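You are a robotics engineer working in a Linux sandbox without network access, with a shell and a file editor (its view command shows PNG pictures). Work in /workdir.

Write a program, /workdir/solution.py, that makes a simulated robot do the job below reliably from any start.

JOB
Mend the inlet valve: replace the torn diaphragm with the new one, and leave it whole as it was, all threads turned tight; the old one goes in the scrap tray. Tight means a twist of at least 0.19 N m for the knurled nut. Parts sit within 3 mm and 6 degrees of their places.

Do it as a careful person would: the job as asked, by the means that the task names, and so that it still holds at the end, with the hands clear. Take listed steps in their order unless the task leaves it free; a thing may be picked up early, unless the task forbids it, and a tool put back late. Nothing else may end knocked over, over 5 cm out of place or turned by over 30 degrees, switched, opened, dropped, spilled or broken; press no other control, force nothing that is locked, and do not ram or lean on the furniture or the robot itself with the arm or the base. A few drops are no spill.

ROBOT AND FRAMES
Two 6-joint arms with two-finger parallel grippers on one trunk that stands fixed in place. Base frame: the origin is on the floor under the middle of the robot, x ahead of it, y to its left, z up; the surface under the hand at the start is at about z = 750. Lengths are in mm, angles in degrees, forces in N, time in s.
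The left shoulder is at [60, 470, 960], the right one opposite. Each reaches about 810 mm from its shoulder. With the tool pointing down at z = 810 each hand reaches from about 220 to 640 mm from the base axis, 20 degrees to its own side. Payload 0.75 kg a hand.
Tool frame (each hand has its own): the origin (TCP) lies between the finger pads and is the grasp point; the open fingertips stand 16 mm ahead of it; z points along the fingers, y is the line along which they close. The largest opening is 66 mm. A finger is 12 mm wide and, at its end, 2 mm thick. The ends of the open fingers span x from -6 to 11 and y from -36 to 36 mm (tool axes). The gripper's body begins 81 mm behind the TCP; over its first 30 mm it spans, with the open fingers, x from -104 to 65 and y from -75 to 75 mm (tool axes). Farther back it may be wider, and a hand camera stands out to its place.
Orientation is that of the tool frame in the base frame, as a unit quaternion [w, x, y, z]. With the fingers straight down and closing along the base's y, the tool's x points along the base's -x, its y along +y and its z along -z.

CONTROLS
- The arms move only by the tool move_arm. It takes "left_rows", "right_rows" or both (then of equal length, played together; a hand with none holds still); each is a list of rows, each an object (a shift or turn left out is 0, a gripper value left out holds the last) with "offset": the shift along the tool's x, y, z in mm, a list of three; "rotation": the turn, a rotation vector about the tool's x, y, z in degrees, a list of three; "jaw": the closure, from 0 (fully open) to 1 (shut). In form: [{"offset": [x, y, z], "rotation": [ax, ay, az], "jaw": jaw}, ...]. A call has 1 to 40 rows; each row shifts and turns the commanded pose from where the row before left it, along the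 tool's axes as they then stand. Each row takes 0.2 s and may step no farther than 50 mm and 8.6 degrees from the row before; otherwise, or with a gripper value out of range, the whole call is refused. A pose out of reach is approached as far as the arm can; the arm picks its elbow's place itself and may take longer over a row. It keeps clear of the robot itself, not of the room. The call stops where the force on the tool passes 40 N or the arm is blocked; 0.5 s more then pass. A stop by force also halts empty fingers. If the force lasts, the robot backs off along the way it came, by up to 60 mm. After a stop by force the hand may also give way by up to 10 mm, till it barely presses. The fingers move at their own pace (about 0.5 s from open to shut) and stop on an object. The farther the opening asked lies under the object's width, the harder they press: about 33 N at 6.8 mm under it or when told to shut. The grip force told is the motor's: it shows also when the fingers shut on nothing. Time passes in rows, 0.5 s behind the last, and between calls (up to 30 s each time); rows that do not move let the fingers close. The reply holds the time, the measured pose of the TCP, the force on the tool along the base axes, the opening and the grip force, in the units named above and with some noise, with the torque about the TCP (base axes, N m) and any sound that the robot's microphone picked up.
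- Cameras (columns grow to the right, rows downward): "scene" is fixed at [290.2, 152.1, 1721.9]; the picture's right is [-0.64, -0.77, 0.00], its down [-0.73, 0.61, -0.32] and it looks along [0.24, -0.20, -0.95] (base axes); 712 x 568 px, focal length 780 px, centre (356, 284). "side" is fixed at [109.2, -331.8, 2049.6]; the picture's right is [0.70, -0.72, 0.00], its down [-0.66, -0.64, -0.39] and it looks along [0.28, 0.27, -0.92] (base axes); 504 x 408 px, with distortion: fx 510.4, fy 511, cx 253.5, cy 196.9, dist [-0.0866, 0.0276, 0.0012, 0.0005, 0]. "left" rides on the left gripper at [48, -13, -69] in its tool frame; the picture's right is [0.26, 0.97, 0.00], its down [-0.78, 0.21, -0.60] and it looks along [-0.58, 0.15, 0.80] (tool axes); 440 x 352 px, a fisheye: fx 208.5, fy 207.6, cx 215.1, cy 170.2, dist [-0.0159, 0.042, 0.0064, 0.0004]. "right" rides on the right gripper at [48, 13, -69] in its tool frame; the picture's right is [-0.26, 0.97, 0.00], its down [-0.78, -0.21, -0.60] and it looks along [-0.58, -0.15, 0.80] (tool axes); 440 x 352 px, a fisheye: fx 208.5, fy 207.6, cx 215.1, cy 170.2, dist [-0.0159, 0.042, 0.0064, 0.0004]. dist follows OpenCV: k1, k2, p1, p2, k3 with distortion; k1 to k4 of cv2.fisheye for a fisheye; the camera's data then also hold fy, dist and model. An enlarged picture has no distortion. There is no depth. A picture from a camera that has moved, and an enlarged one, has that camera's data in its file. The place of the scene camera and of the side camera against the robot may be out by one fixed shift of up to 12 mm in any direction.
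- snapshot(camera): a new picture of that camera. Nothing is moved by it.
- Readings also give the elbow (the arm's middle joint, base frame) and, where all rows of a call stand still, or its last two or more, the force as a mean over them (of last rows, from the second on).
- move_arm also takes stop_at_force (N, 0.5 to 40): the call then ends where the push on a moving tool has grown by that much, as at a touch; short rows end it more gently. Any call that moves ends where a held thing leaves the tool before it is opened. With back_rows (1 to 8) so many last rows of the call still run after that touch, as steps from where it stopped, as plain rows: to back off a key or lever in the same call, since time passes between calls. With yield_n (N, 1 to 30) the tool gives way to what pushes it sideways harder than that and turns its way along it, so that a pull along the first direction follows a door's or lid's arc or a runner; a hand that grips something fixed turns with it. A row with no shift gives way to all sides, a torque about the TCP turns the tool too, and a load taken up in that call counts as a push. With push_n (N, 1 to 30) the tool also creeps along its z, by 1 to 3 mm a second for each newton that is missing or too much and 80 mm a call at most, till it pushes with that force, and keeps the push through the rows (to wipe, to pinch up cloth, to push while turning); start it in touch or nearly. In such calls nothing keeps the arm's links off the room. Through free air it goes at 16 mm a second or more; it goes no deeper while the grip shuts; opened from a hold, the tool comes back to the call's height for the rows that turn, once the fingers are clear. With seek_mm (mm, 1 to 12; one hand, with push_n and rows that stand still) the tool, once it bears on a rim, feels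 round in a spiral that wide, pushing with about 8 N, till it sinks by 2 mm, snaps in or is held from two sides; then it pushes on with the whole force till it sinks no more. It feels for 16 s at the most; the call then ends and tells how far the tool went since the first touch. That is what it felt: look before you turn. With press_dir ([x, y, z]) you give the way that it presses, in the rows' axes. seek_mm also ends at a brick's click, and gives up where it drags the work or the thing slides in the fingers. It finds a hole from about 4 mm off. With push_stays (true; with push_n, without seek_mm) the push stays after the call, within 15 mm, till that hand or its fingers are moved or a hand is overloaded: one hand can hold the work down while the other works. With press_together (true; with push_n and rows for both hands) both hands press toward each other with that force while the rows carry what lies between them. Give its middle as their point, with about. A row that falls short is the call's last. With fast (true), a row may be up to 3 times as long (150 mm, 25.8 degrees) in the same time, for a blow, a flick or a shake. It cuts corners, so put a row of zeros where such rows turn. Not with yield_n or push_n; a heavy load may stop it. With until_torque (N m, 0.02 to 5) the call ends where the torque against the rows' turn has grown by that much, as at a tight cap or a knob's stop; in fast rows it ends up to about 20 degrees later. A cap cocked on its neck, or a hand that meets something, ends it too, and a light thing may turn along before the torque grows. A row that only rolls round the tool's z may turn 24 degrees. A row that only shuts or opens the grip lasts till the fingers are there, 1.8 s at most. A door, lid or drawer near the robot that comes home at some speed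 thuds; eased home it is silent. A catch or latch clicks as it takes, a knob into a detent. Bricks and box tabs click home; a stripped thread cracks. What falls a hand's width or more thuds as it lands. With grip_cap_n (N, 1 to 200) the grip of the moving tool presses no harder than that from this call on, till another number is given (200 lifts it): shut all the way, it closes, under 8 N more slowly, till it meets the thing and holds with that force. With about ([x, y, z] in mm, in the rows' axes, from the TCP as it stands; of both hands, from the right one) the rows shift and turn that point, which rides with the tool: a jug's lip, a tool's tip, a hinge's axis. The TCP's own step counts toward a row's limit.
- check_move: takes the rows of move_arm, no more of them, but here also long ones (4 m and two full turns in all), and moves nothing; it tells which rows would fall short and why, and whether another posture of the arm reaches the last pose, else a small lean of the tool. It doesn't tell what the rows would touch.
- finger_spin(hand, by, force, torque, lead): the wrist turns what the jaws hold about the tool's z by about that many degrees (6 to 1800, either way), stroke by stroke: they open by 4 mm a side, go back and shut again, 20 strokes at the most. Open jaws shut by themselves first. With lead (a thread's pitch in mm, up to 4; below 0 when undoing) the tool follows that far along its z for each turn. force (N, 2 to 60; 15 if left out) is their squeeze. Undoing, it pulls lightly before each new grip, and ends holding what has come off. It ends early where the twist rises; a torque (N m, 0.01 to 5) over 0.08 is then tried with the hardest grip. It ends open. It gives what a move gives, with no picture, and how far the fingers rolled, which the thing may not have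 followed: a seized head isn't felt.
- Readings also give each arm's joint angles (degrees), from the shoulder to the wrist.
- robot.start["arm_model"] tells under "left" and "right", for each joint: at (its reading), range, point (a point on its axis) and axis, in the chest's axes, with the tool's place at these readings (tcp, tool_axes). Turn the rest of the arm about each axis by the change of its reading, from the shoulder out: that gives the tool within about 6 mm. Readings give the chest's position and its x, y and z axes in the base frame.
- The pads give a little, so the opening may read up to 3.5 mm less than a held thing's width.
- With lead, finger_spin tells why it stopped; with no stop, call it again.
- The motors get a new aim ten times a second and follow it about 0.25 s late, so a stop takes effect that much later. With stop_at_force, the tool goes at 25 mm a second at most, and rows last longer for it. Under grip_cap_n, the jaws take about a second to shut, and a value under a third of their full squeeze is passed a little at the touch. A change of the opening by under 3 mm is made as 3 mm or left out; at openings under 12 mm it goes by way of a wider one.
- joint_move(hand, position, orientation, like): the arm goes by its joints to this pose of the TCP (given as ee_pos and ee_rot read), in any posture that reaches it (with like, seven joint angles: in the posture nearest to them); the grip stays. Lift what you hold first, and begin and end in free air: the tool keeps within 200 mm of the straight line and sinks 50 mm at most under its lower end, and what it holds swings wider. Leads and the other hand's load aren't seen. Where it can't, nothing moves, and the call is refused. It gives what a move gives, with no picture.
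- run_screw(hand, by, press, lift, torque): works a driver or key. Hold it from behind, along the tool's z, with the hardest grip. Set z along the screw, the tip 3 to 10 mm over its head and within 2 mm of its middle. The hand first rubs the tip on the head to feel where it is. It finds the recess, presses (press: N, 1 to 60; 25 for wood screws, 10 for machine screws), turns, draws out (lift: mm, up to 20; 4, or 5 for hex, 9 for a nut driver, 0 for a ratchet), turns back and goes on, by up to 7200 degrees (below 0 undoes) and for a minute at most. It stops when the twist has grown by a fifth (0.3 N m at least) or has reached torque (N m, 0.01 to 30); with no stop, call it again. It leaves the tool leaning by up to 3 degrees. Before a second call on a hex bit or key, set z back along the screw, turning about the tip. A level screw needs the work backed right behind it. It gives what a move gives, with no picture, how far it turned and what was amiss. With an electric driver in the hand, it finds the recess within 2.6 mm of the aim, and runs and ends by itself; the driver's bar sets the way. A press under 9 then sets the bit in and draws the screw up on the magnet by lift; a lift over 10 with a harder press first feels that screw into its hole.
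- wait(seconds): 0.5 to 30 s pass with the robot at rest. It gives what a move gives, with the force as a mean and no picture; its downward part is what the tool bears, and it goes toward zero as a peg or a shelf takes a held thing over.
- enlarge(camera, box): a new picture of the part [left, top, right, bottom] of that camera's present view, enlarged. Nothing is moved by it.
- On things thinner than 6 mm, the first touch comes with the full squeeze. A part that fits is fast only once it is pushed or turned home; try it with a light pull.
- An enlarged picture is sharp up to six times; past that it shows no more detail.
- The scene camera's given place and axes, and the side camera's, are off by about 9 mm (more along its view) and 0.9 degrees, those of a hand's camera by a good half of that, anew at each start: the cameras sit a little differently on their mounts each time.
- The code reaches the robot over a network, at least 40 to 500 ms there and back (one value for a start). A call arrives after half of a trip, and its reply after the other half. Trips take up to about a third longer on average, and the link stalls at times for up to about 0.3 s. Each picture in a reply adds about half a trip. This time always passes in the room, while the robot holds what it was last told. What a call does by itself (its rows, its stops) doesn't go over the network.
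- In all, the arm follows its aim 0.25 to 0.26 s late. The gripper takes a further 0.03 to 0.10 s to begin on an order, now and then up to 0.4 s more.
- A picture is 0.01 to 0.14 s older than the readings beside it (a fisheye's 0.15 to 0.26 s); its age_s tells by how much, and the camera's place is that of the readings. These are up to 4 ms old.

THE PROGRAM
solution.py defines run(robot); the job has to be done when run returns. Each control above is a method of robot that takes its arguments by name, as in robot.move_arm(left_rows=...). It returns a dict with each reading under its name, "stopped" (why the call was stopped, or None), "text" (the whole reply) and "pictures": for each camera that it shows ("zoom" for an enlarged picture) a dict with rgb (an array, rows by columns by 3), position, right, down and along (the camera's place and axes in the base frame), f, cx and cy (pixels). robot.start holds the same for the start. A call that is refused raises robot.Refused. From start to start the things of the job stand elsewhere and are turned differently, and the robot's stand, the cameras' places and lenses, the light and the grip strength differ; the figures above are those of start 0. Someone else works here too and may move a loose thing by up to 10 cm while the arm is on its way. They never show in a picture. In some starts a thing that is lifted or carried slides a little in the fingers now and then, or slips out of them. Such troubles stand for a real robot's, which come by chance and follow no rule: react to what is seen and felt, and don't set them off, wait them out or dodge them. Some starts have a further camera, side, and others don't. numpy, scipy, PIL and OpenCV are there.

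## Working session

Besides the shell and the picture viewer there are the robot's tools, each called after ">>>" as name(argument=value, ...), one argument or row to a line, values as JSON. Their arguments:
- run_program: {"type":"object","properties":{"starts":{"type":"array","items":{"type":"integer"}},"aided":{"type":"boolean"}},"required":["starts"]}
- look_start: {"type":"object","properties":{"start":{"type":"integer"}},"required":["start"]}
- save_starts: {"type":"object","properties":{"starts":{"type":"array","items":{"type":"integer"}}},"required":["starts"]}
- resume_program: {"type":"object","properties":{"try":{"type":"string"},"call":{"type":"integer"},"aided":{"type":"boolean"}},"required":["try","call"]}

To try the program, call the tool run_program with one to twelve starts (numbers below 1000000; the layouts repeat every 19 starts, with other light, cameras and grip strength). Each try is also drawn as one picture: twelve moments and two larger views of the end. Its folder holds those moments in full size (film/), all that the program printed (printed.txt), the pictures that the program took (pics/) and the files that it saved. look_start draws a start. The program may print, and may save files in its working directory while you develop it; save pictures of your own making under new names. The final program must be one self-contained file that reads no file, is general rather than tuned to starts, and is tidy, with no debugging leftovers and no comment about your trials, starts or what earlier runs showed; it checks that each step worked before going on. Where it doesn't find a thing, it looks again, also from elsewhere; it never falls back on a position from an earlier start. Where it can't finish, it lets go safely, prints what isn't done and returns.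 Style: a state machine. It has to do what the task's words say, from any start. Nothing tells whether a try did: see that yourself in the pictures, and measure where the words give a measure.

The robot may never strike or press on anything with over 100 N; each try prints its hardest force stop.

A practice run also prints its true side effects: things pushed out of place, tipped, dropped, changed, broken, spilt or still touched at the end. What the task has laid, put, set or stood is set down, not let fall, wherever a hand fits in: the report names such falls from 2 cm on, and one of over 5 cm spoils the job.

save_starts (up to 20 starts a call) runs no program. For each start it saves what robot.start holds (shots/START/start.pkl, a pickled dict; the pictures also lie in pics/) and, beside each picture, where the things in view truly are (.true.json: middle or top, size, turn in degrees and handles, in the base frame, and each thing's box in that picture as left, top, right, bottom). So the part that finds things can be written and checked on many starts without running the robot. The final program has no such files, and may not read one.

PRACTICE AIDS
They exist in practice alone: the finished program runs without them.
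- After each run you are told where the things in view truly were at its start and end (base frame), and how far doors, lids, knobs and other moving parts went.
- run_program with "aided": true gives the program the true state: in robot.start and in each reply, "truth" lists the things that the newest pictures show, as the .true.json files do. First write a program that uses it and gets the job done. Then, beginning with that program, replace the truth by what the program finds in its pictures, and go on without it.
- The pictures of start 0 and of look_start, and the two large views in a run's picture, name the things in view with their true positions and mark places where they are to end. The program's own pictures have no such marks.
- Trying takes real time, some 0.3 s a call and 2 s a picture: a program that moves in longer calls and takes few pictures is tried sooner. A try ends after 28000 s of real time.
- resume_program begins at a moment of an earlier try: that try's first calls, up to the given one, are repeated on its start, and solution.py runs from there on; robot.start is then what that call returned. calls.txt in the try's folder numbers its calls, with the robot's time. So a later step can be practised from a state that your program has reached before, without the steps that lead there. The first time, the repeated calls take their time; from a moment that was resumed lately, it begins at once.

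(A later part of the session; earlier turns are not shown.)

```bash
cd /workdir && ./build.sh "drive(begin(robot))" && wc -l solution.py src/* && cat exp/dev.py && cat build.sh
```

```text
  2240 solution.py
    91 src/a_head.py
    94 src/b_solid.py
    57 src/c_models.py
   197 src/d_vision.py
   141 src/e_eyes.py
    58 src/f_chain.py
   252 src/g_arm.py
    95 src/h_survey.py
   181 src/i_bench.py
   116 src/j_ground.py
   506 src/k_hand.py
   347 src/l_job.py
  4375 total

import pickle, sys, time, traceback
np.set_printoptions(precision=2,suppress=True,linewidth=200)
U=np.array([1,1,1,DEG,DEG,DEG])
TRACE=[]; SHOTS=[]; LOG=[]; LAST={}; CUR={}
class Link:
    def __init__(s,robot,n=0): s.r=robot; s.n=n; s.start=robot.start; s.Refused=robot.Refused; s.last=robot.start; s.t=robot.start.get('t',0)
    def __getstate__(s): return {'n':s.n}
    def __setstate__(s,d): s.n=d['n']
    def __getattr__(s,k):
        if k.startswith('__') or k=='r': raise AttributeError(k)
        def f(**kw):
            s.n+=1; s.last=getattr(s.r,k)(**kw); s.t=s.last.get('t',s.t)
            if s.last.get('stopped'): tr('  STOP',s.last['stopped'][:100])
            for ln in s.last.get('text','').splitlines():
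                if any(w in ln for w in('thud','click','crack','sound','hear')): tr('  SOUND',ln[:80])
            return s.last
        return f
def reg():
    import types
    m=types.ModuleType(__name__); m.__dict__.update(globals()); sys.modules[__name__]=m
def tr(*a): TRACE.append('%4d '%CUR['link'].n+' '.join(str(x) for x in a))
def _wrap(cls,name,after=None,before=None):
    f=getattr(cls,name)
    def g(self,*a,**k):
        if before: before(self,*a,**k)
        r=f(self,*a,**k)
        if after: after(self,r,*a,**k)
        return r
    setattr(cls,name,g)
_fit=fit_model
def fit_model(view,solids,guess,prior,others=()):
    f=_fit(view,solids,guess,prior,others); LAST.update(solids=solids,prior=prior,others=others,fit=f,guess=guess); return f
_view=View.__init__
def _vi(self,picture): _view(self,picture); self.pic={**picture,'rgb':None}; self.jpg=cv2.imencode('.jpg',picture['rgb'],[1,95])[1]
View.__init__=_vi
def _keep(eye,nm,f,guess,prior):
    tr('  see#%d'%len(SHOTS),eye.name[0],nm,'%.2f n%d'%(f.share,f.count),(to_vector(inv(guess)@f.pose)/U).round(1))
    SHOTS.append(dict(LAST,tag=nm,pic=eye.view.pic,jpg=eye.view.jpg,call=eye.robot.n,truth=eye.robot.last.get('truth'),cam=eye.camera,mount=getattr(eye,'mount',None),fit=f,guess=guess,prior=prior))
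_wrap(Bench,'fit',lambda s,f,eye,thing,pose,doubt,*a,**k:_keep(eye,getattr(thing,'name','valve')+('@hand' if s.bearer(thing) is eye else ''),f,inv(eye.camera)@pose,doubt))
_wrap(Bench,'see_fingers',lambda s,r,arm:_keep(arm,'fingers',LAST['fit'],LAST['guess'],LAST['prior']))
_wrap(Arm,'settle',lambda s,r,*a,**k:tr('  settle',r.round(1)))
_wrap(Arm,'poise',lambda s,r,pose,*a,**k:tr('  poise',pose_gap(s.chain.pose(s.swung(s.angles,pose[2,3])+s.offsets),pose)[:2].round(1),'up %.1f'%(s.tool[2,3]-pose[2,3]),'elbow %.0f'%(s.angles[2]/DEG)))
_wrap(Arm,'dip',lambda s,r,h:tr('  dip lag %.1f'%(s.tool[2,3]-h),'F %.1f'%s.force[2]))
_wrap(Arm,'sink',lambda s,r,pose,*a,**k:tr('  sink left %.1f'%r,pose_gap(pose,s.tool)[:2].round(1),'F %.1f'%s.force[2]))
_wrap(Arm,'open_to',lambda s,r,o,**k:tr('  jaw',o,s.opening))
_wrap(Arm,'roll_to',lambda s,r,*a,**k:tr('  roll %.0f lag %.1f Mz %.2f op %.1f'%(s.angles[5]/DEG,(s.aim[5]-s.angles[5])/DEG,s.moment[2],s.opening)) if s.opening<30 else 0)
_wrap(Arm,'shove',lambda s,r,f,*a:tr('  shove',f.round(),s.tool[:3,3].round(1),s.force.round(),'yaw %.1f'%(yaw_of(s.tool)/DEG)))
_wrap(Hand,'nut_height',lambda s,r,nut:tr('  height',None if r is None else round(r,1),'count %.1f'%(inv(nut.seat)@nut.local)[2,3]))
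_wrap(Part,'judge_seat',lambda p,r:tr('  sits',r,LAST['miss']),lambda p:LAST.update(miss=(to_vector(inv(p.seat)@p.local)/U).round(1)))
_wrap(Hand,'coil_turn',lambda s,r:tr('  coil turn %.1f'%(yaw_of(s.bench.coil.local)/DEG)))
_wrap(Hand,'spring_shows',lambda s,r:tr('  spring_shows',r))
_wrap(Hand,'calibrate',lambda s,r:tr('CAL',s.arm.name,(s.arm.offsets/DEG).round(1),s.arm.mount[:3,3].round(1),'sag',(s.arm.sag/DEG).round(1)))
_wrap(Ground,'reserve',lambda s,r,p,*a:tr('  spot',p.name,r[:3,3].round()))
_wrap(Hand,'drag',lambda s,r,t:tr('  dragged',(to_vector(inv(t)@s.survey.valve)/U).round(1)),lambda s,t:tr('DRAG',s.survey.valve[:3,3].round(),t[:3,3].round()))
_wrap(Hand,'comes_free',lambda s,r:tr('  free',r))
_wrap(Hand,'twist',lambda s,r,*a:tr('  felt %.2f'%r))
for _n in('pick','set_down','insert','unscrew','run_down','twist','find'):
    _wrap(Hand,_n,None,lambda s,p,*a,_n=_n,**k:tr(_n.upper(),s.arm.name,p.name,'t %.0f'%s.arm.robot.t))
def _ov(s,r): reg(); pickle.dump(r,open('overview%d.pkl'%CUR['link'].n,'wb'))
_wrap(Job,'overview',lambda s,r:_ov(s,r))
_wrap(Job,'recover',None,lambda s,p:tr('RECOVER',p and p.name))
_play=Arm.play
def _logged(self,aims,jaw=None,*a,**o):
    q0,a0=self.angles,self.aim; r=_play(self,aims,jaw,*a,**o); LOG.append((self.name,q0,a0,self.angles,self.aim,self.force,self.moment,len(aims),self.aim_known,self.robot.n)); return r
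Arm.play=_logged
_print=print
def print(*a):
    _print(*a,'@%d'%CUR['link'].n if CUR else '')
    if CUR: tr('PRINT',*a)
def save(job,name):
    reg(); keep=job.refused; job.refused=None; eyes=job.cameras+[h.arm for h in job.hands]; views=[e.view for e in eyes]
    for e in eyes: e.view=None
    pickle.dump(job,open(name+'.pkl','wb')); job.refused=keep
    for e,v in zip(eyes,views): e.view=v
def dump():
    open('trace.txt','w').write('\n'.join(TRACE)+'\n'); reg(); pickle.dump(SHOTS,open('shots.pkl','wb')); pickle.dump(LOG,open('log.pkl','wb'))
def begin(robot):
    CUR['link']=Link(robot); return Job(CUR['link'])
def load(robot,path):
    reg(); job=pickle.load(open(path,'rb')); link=CUR['link']=job.worker.arm.robot; link.__init__(robot,link.n); job.refused=robot.Refused
    fresh=Bench(job.survey)
    for p,q in zip(job.bench.parts,fresh.parts): p.__dict__.update({k:v for k,v in q.__dict__.items() if k not in('host','local')})
    return job
def drive(job,until='done'):
    try:
        while job.state not in('done',until):
            tr('=== STATE',job.state,'t %.0f'%CUR['link'].t); save(job,'s%04d_%s'%(CUR['link'].n,job.state)); job.step(); dump()
        save(job,'s%04d_%s'%(CUR['link'].n,job.state))
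        if job.state=='done': job.leave(); job.report(); _print('twists',[round(float(v),2) for v in job.twists.values()])
    except Exception as e:
        tb=traceback.extract_tb(e.__traceback__); print('CRASH',repr(e)[:200],' < '.join('%s:%d'%(f.name,f.lineno) for f in tb[::-1]))
    dump()
def force_coil(job):
    _wrap(Job,'line_up_coil',None,lambda s:0 if s.failures.get(s.state) else (tr('FORCED'),s.use(s.worker).straighten_coil())); return job
def grip_high(job,heights):
    pick=Hand.pick
    def p(s,part,*a):
        if part is job.bench.plunger and part.host is not s.arm and heights:
            part.local=part.seat@shift(z=heights.pop(0)); pick(s,part,*a); s.origin=s.origin[0],part.seat
        else: pick(s,part,*a)
    Hand.pick=p; return job
#!/bin/bash
# build.sh 'python expr using robot' (dev) ;  build.sh  (final)
cd /workdir
if [ -z "$1" ]; then cat src/[a-z]_*.py > solution.py; else (cat src/[a-z]_*.py exp/dev.py; printf '\ndef run(robot):\n    %s\n' "$1") > solution.py; fi
python3 -m py_compile solution.py
```

```bash
cd /workdir && cat src/l_job.py
```

```text
# ---------------------------------------------------------------- the job

OVERVIEWS = [(450, 260), (330, 330), (330, 110)]   # where each hand, on its own side, looks down on the table
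TRIES = 7   # how often a state is taken up again
CARRY_ON = {'line_up_coil': 'tighten', 'tighten': 'scrap_old', 'scrap_old': 'put_back', 'put_back': 'inspect'}   # after giving one up


class Job:
    """The state machine. Each state is a method that gives the next one's name, and can be taken up again."""

    def __init__(self, robot):
        arms = [Arm(robot, side) for side in ('right', 'left')]
        self.refused = robot.Refused
        self.cameras = [Eye(robot, name) for name in ('scene', 'side') if name in robot.start['pictures']]
        self.survey = Survey(arms)
        self.bench = Bench(self.survey)
        self.hands = [Hand(arm, self.bench) for arm in arms]
        self.worker, self.helper = self.hands
        self.active = self.worker
        self.ground = None
        self.home, self.station = None, None   # where the valve stood, and where it is worked on
        self.fitted, self.twists = [], {}
        self.state, self.failures = 'find_valve', {}

    def use(self, hand):
        """Give one hand the room over the table."""
        for other in self.hands:
            if other is not hand:
                other.park()
        self.active = hand
        return hand

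    def choose_worker(self):
        self.worker, self.helper = sorted(self.hands, key=lambda hand: farther_stud(self.survey.valve, hand.arm))

    def nearest(self, pose):
        return min(self.hands, key=lambda hand: apart(hand.arm.chain.shoulder, pose[:3, 3]))

    # ---- states

    def find_valve(self):
        for hand in self.hands:
            hand.park()
        around = shift(480, 0, TABLE_TOP + BOARD_THICKNESS)
        for eye in self.cameras + self.hands:
            if isinstance(eye, Hand):
                self.use(eye).go(upright(360, 150 * eye.arm.sign, 1050) @ DOWN)
                eye = eye.arm
            fit = self.bench.search(eye, self.survey, around, 330, 180)
            if fit:
                pose = eye.camera @ fit.pose
                self.survey.place_valve(upright(*pose[:2, 3], around[2, 3], yaw_of(pose)), spread(60, 60, 2, 0.1, 0.1, 10))
                self.choose_worker()
                return 'look_round'
        raise Trouble('the valve is not to be found')

    def look_round(self):
        for hand in (self.worker, self.helper):
            self.use(hand).find_valve(180)
            hand.calibrate()
        return 'plan'

    def plan(self):
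        bench = self.bench
        snapshots = self.overview()
        self.choose_worker()
        bench.board = find_board(snapshots, self.survey.valve)
        for part in (bench.tray, bench.new):
            self.locate(part, snapshots)
        self.ground = Ground(bench, snapshots)
        self.home = self.survey.valve
        self.station = self.ground.slide_for(self.worker.arm)
        return 'bring_near'

    def bring_near(self):
        self.bring(self.bench.new, self.worker, self.station)
        self.reach_valve()
        bench = self.bench
        for part in [bench.old, bench.bonnet, bench.yoke, bench.coil] + bench.nuts:
            self.spot_for(part, part is bench.old and self.worker.arm.name == 'right')
        return 'take_off_nuts'

    def take_off_nuts(self):
        for nut in self.bench.nuts:
            if nut.host is self.survey:
                self.reach_valve()
                self.use(self.worker).unscrew(nut)
            self.lay_aside(nut)
        return 'strip'

    def strip(self):
        for part in (self.bench.yoke, self.bench.coil, self.bench.bonnet):
            self.lay_aside(part)
        return 'move_plunger'

    def move_plunger(self):
        bench, hand = self.bench, self.worker
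        if bench.spring.host is hand.arm:
            self.refit_spring()
        if bench.plunger.host is hand.arm and not hand.has_at_hand(bench.new):
            hand.fit_in(bench.plunger, bench.old, 5)
        if bench.plunger.host is not hand.arm:
            self.use(hand).face(bench.pose(bench.new)[:3, 3], 0, 0, 0, 170)
            hand.look_at(bench.new, 4.0)
            self.bring(bench.new, hand)
            self.reach_valve()
            self.use(hand).pick(bench.plunger)
            hand.check_plunger()
        hand.fit_in(bench.plunger, bench.new, 5)
        return 'take_out_old'

    def take_out_old(self):
        bench = self.bench
        if self.tray_spot(self.worker) is None:
            self.lay_aside(bench.old, shared=True)
        else:
            self.scrap(self.worker)
        return 'build_up'

    def build_up(self):
        bench = self.bench
        for part in (bench.new, bench.bonnet, bench.coil, bench.yoke):
            if part not in self.fitted:
                self.bring(part, self.worker)
                self.reach_valve()
                self.use(self.worker).fit_in(part, self.survey, 5 if part is bench.new else 3.5)
                self.fitted.append(part)
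        return 'run_nuts_down'

    def run_nuts_down(self):
        for nut, height in zip(self.bench.nuts, (0.2, 0.7)):
            if nut.host is not self.survey:
                self.bring(nut, self.worker)
                self.reach_valve()
                self.use(self.worker).start_nut(nut)
            self.reach_valve()
            self.worker.run_down(nut, height)
        return 'line_up_coil'

    def line_up_coil(self):
        self.reach_valve()
        for allowed in (2.5, 3, 3.5, 4):
            if self.use(self.worker).coil_turn() < allowed * DEG:
                return 'tighten'
            self.worker.straighten_coil()
        raise Trouble('the coil does not come into line')

    def tighten(self):
        """The yoke is a see-saw, so the nuts are tightened in turn."""
        first, second = self.bench.nuts
        self.reach_valve()
        self.worker.twist(second, SNUG)
        for nut in (first, second, first):
            self.twists[nut] = self.worker.twist(nut, TIGHT)
        return 'scrap_old'

    def scrap_old(self):
        if self.bench.old.host is not self.bench.tray:
            hand = next((hand for hand in (self.helper, self.worker) if self.tray_spot(hand) is not None), None)
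            if hand is None:
                raise Trouble('no hand reaches the scrap tray', self.bench.tray)
            self.bring(self.bench.old, hand)
            self.scrap(hand)
        return 'put_back'

    def put_back(self):
        shoulder = self.worker.arm.chain.shoulder
        if abs(apart(self.survey.valve[:3, 3], shoulder) - apart(self.home[:3, 3], shoulder)) > 25:
            self.use(self.worker).drag(self.home)
        return 'inspect'

    def inspect(self):
        hand = self.use(self.worker)
        for roll in (0, 60, -60):
            hand.face(apply(self.survey.valve, [0, 0, 80]), 0, 0, roll, 200)
            hand.look_at(self.survey, 1.0)
            if all((hand.nut_height(nut) or 0) < 3.5 for nut in self.bench.nuts):
                return 'done'
        raise Trouble('a nut stands high over its seat')

    # ---- steps that several states share

    def spot_for(self, part, shared=False):
        arms = [self.worker.arm] + ([self.helper.arm] if shared else [])
        return self.ground.reserve(part, arms, [self.station, self.survey.valve])

    def lay_aside(self, part, shared=False):
        if part.host is not None:
            self.reach_valve()
            self.use(self.worker).pick(part)
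            self.worker.set_down(part, self.spot_for(part, shared))

    def bring(self, part, hand, valve=None):
        """See to it that a part that lies about is at hand; the other arm passes it on if need be."""
        if part.host is None and hand.has_at_hand(part, valve) or self.bench.bearer(part) is self.survey:
            return
        leans = (0, 12, -12, 24, -24)
        mover = next((other for other in self.hands if part.host is other.arm), None)
        if mover is hand and lean_of(inv(hand.arm.tool @ DOWN) @ self.bench.pose(part)) < 4 * DEG:
            return
        if mover is None:
            pose = self.bench.pose(part)
            mover = hand.handiest(self.hands, lambda other: 1.5 * (other is not hand) + min(
                other.effort(pose @ grasp) for grasp in other.grasps(part, leans)))
        spot = self.ground.reserve(part, {hand.arm, mover.arm}, [self.station, self.survey.valve])
        self.use(mover).pick(part, leans)
        mover.set_down(part, spot)

    def reach_valve(self):
        """Slide the valve to where the working arm gets straight down on both nuts, unless it is there."""
        hand = self.worker
        for _ in range(3):
            self.station = self.ground.slide_for(hand.arm)
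            if apart(self.station[:3, 3], self.survey.valve[:3, 3]) < 8:
                return
            part = self.bench.held_by(hand.arm)
            if part:
                hand.set_down(part, self.spot_for(part))
            self.use(hand).drag(self.station)

    def tray_spot(self, hand):
        """A place in the tray, in its frame, that a hand gets straight down on; None where there is none."""
        bench = self.bench
        choices = [(min(hand.effort(levelled(bench.tray.local @ spot) @ hand.grasp_on(bench.old, yaw)) for yaw in ANY_TURN)
                    + abs(spot[0, 3]) / 30, spot) for spot in (shift(x, 0, 4) for x in (0, -20, 20))]
        cost, spot = min(choices, key=lambda choice: choice[0])
        return spot if np.isfinite(cost) else None

    def scrap(self, hand):
        old, tray = self.bench.old, self.bench.tray
        if old.host is not tray:
            self.use(hand).pick(old)
            hand.set_down(old, self.tray_spot(hand), tray)

    def refit_spring(self):
        spring, hand = self.bench.spring, self.worker
        hand.insert(spring, self.bench.plunger, 0)
        hand.let_go(spring, self.bench.plunger)
        spring.local = spring.seat

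    def overview(self):
        """Pictures of the whole table, taken by both hands."""
        snapshots = []
        for hand in sorted(self.hands, key=lambda hand: hand is not self.active):
            for x, y in OVERVIEWS:
                self.use(hand).go(upright(x, y * hand.arm.sign, self.bench.level + 290) @ DOWN)
                snapshots.append(hand.arm.snapshot())
        return snapshots

    def locate(self, part, snapshots):
        """Take a close look at the places where some pictures show something like a part, the likeliest first."""
        matches = [match for snapshot in snapshots for match in snapshot.likely_poses(part.solids, self.bench.board, 420, part.swing, 2)]
        places = [other.local[:3, 3] for other in self.bench.lying() if other is not part] + [self.survey.valve[:3, 3]]
        looks = 0
        for _, pose in sorted(matches, key=lambda match: -match[0]):
            if looks < 3 and apart(places, pose[:3, 3]).min() > 30:
                if self.use(self.nearest(pose)).find(part, pose):
                    return
                places.append(pose[:3, 3])
                looks += 1
        raise Trouble(f'the {part.name} is not to be found', part)

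    # ---- when something goes wrong

    def withdraw(self, hand):
        """Take an empty hand off whatever it touches. Gives the part that it was to hold and has lost."""
        arm, part = hand.arm, self.bench.held_by(hand.arm)
        if part and hand.holds(part):
            return None
        arm.relax()
        arm.open_to(min(max(arm.opening + 12, 38), FULL_OPENING) if arm.opening > 20 else 26)
        if part:
            part.host, part.local = hand.origin
        arm.rise(arm.tool[2, 3] + 25, 6.0)
        return part

    def recover(self, part):
        """Get the hand clear and its view free, and find the valve and a missing part again."""
        bench, hand = self.bench, self.active
        part = self.withdraw(hand) or part
        if self.ground is None:
            return
        load = bench.held_by(hand.arm)
        if load in bench.upper + [bench.new]:
            hand.set_down(load, self.spot_for(load, hand is self.helper))
        before = self.survey.valve
        hand.find_valve()
        if apart(before[:3, 3], self.survey.valve[:3, 3]) > 15:
            self.home = self.survey.valve @ inv(before) @ self.home
        if part is None or bench.bearer(part) is hand.arm:
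            return
        if part.host is not None:
            hand.face(bench.pose(part)[:3, 3], 0, 0, 0, 170)
            if hand.look(part, 3.0, 4.0):
                if part.host is not bench.tray:
                    part.judge_seat()
                return
        if not hand.find(part, bench.pose(part)):
            self.locate(part, self.overview())

    def step(self):
        try:
            self.state = getattr(self, self.state)()
        except (Trouble, self.refused) as trouble:
            print(f'{self.state}: {trouble}')
            self.failures[self.state] = self.failures.get(self.state, 0) + 1
            if self.failures[self.state] > TRIES:
                print(f'Not done: {self.state} is given up.')
                self.leave()
                self.state = CARRY_ON.get(self.state, 'done')
                return
            try:
                self.recover(getattr(trouble, 'part', None))
            except (Trouble, self.refused) as trouble:
                print(f'recovering: {trouble}')

    def report(self):
        bench = self.bench
        lacks = [f'the {part.name} is not fitted' for part in (bench.new, bench.bonnet, bench.coil, bench.yoke) if part not in self.fitted]
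        if len(self.twists) < len(bench.nuts):
            lacks.append('the nuts are not tightened')
        if bench.old.host is not bench.tray:
            lacks.append('the torn diaphragm is not in the scrap tray')
        print('Not done: ' + '; '.join(lacks) + '.' if lacks else 'The valve is mended, and the torn diaphragm lies in the scrap tray.')

    def leave(self):
        """Set down what is still held, and take both hands clear."""
        for hand in sorted(self.hands, key=lambda hand: hand is not self.active):
            try:
                part = self.bench.held_by(hand.arm)
                if part and hand.holds(part):
                    hand.set_down(part, self.ground.reserve(part, [hand.arm], [self.survey.valve]))
                elif hand.arm.tool[2, 3] < hand.cruising_height() - 20:
                    self.withdraw(hand)
                hand.park()
            except (Trouble, self.refused) as trouble:
                print(f'Not done: the {hand.arm.name} hand is not clear: {trouble}')


def run(robot):
    job = Job(robot)
    while job.state != 'done':
        job.step()
    job.leave()
    job.report()
```

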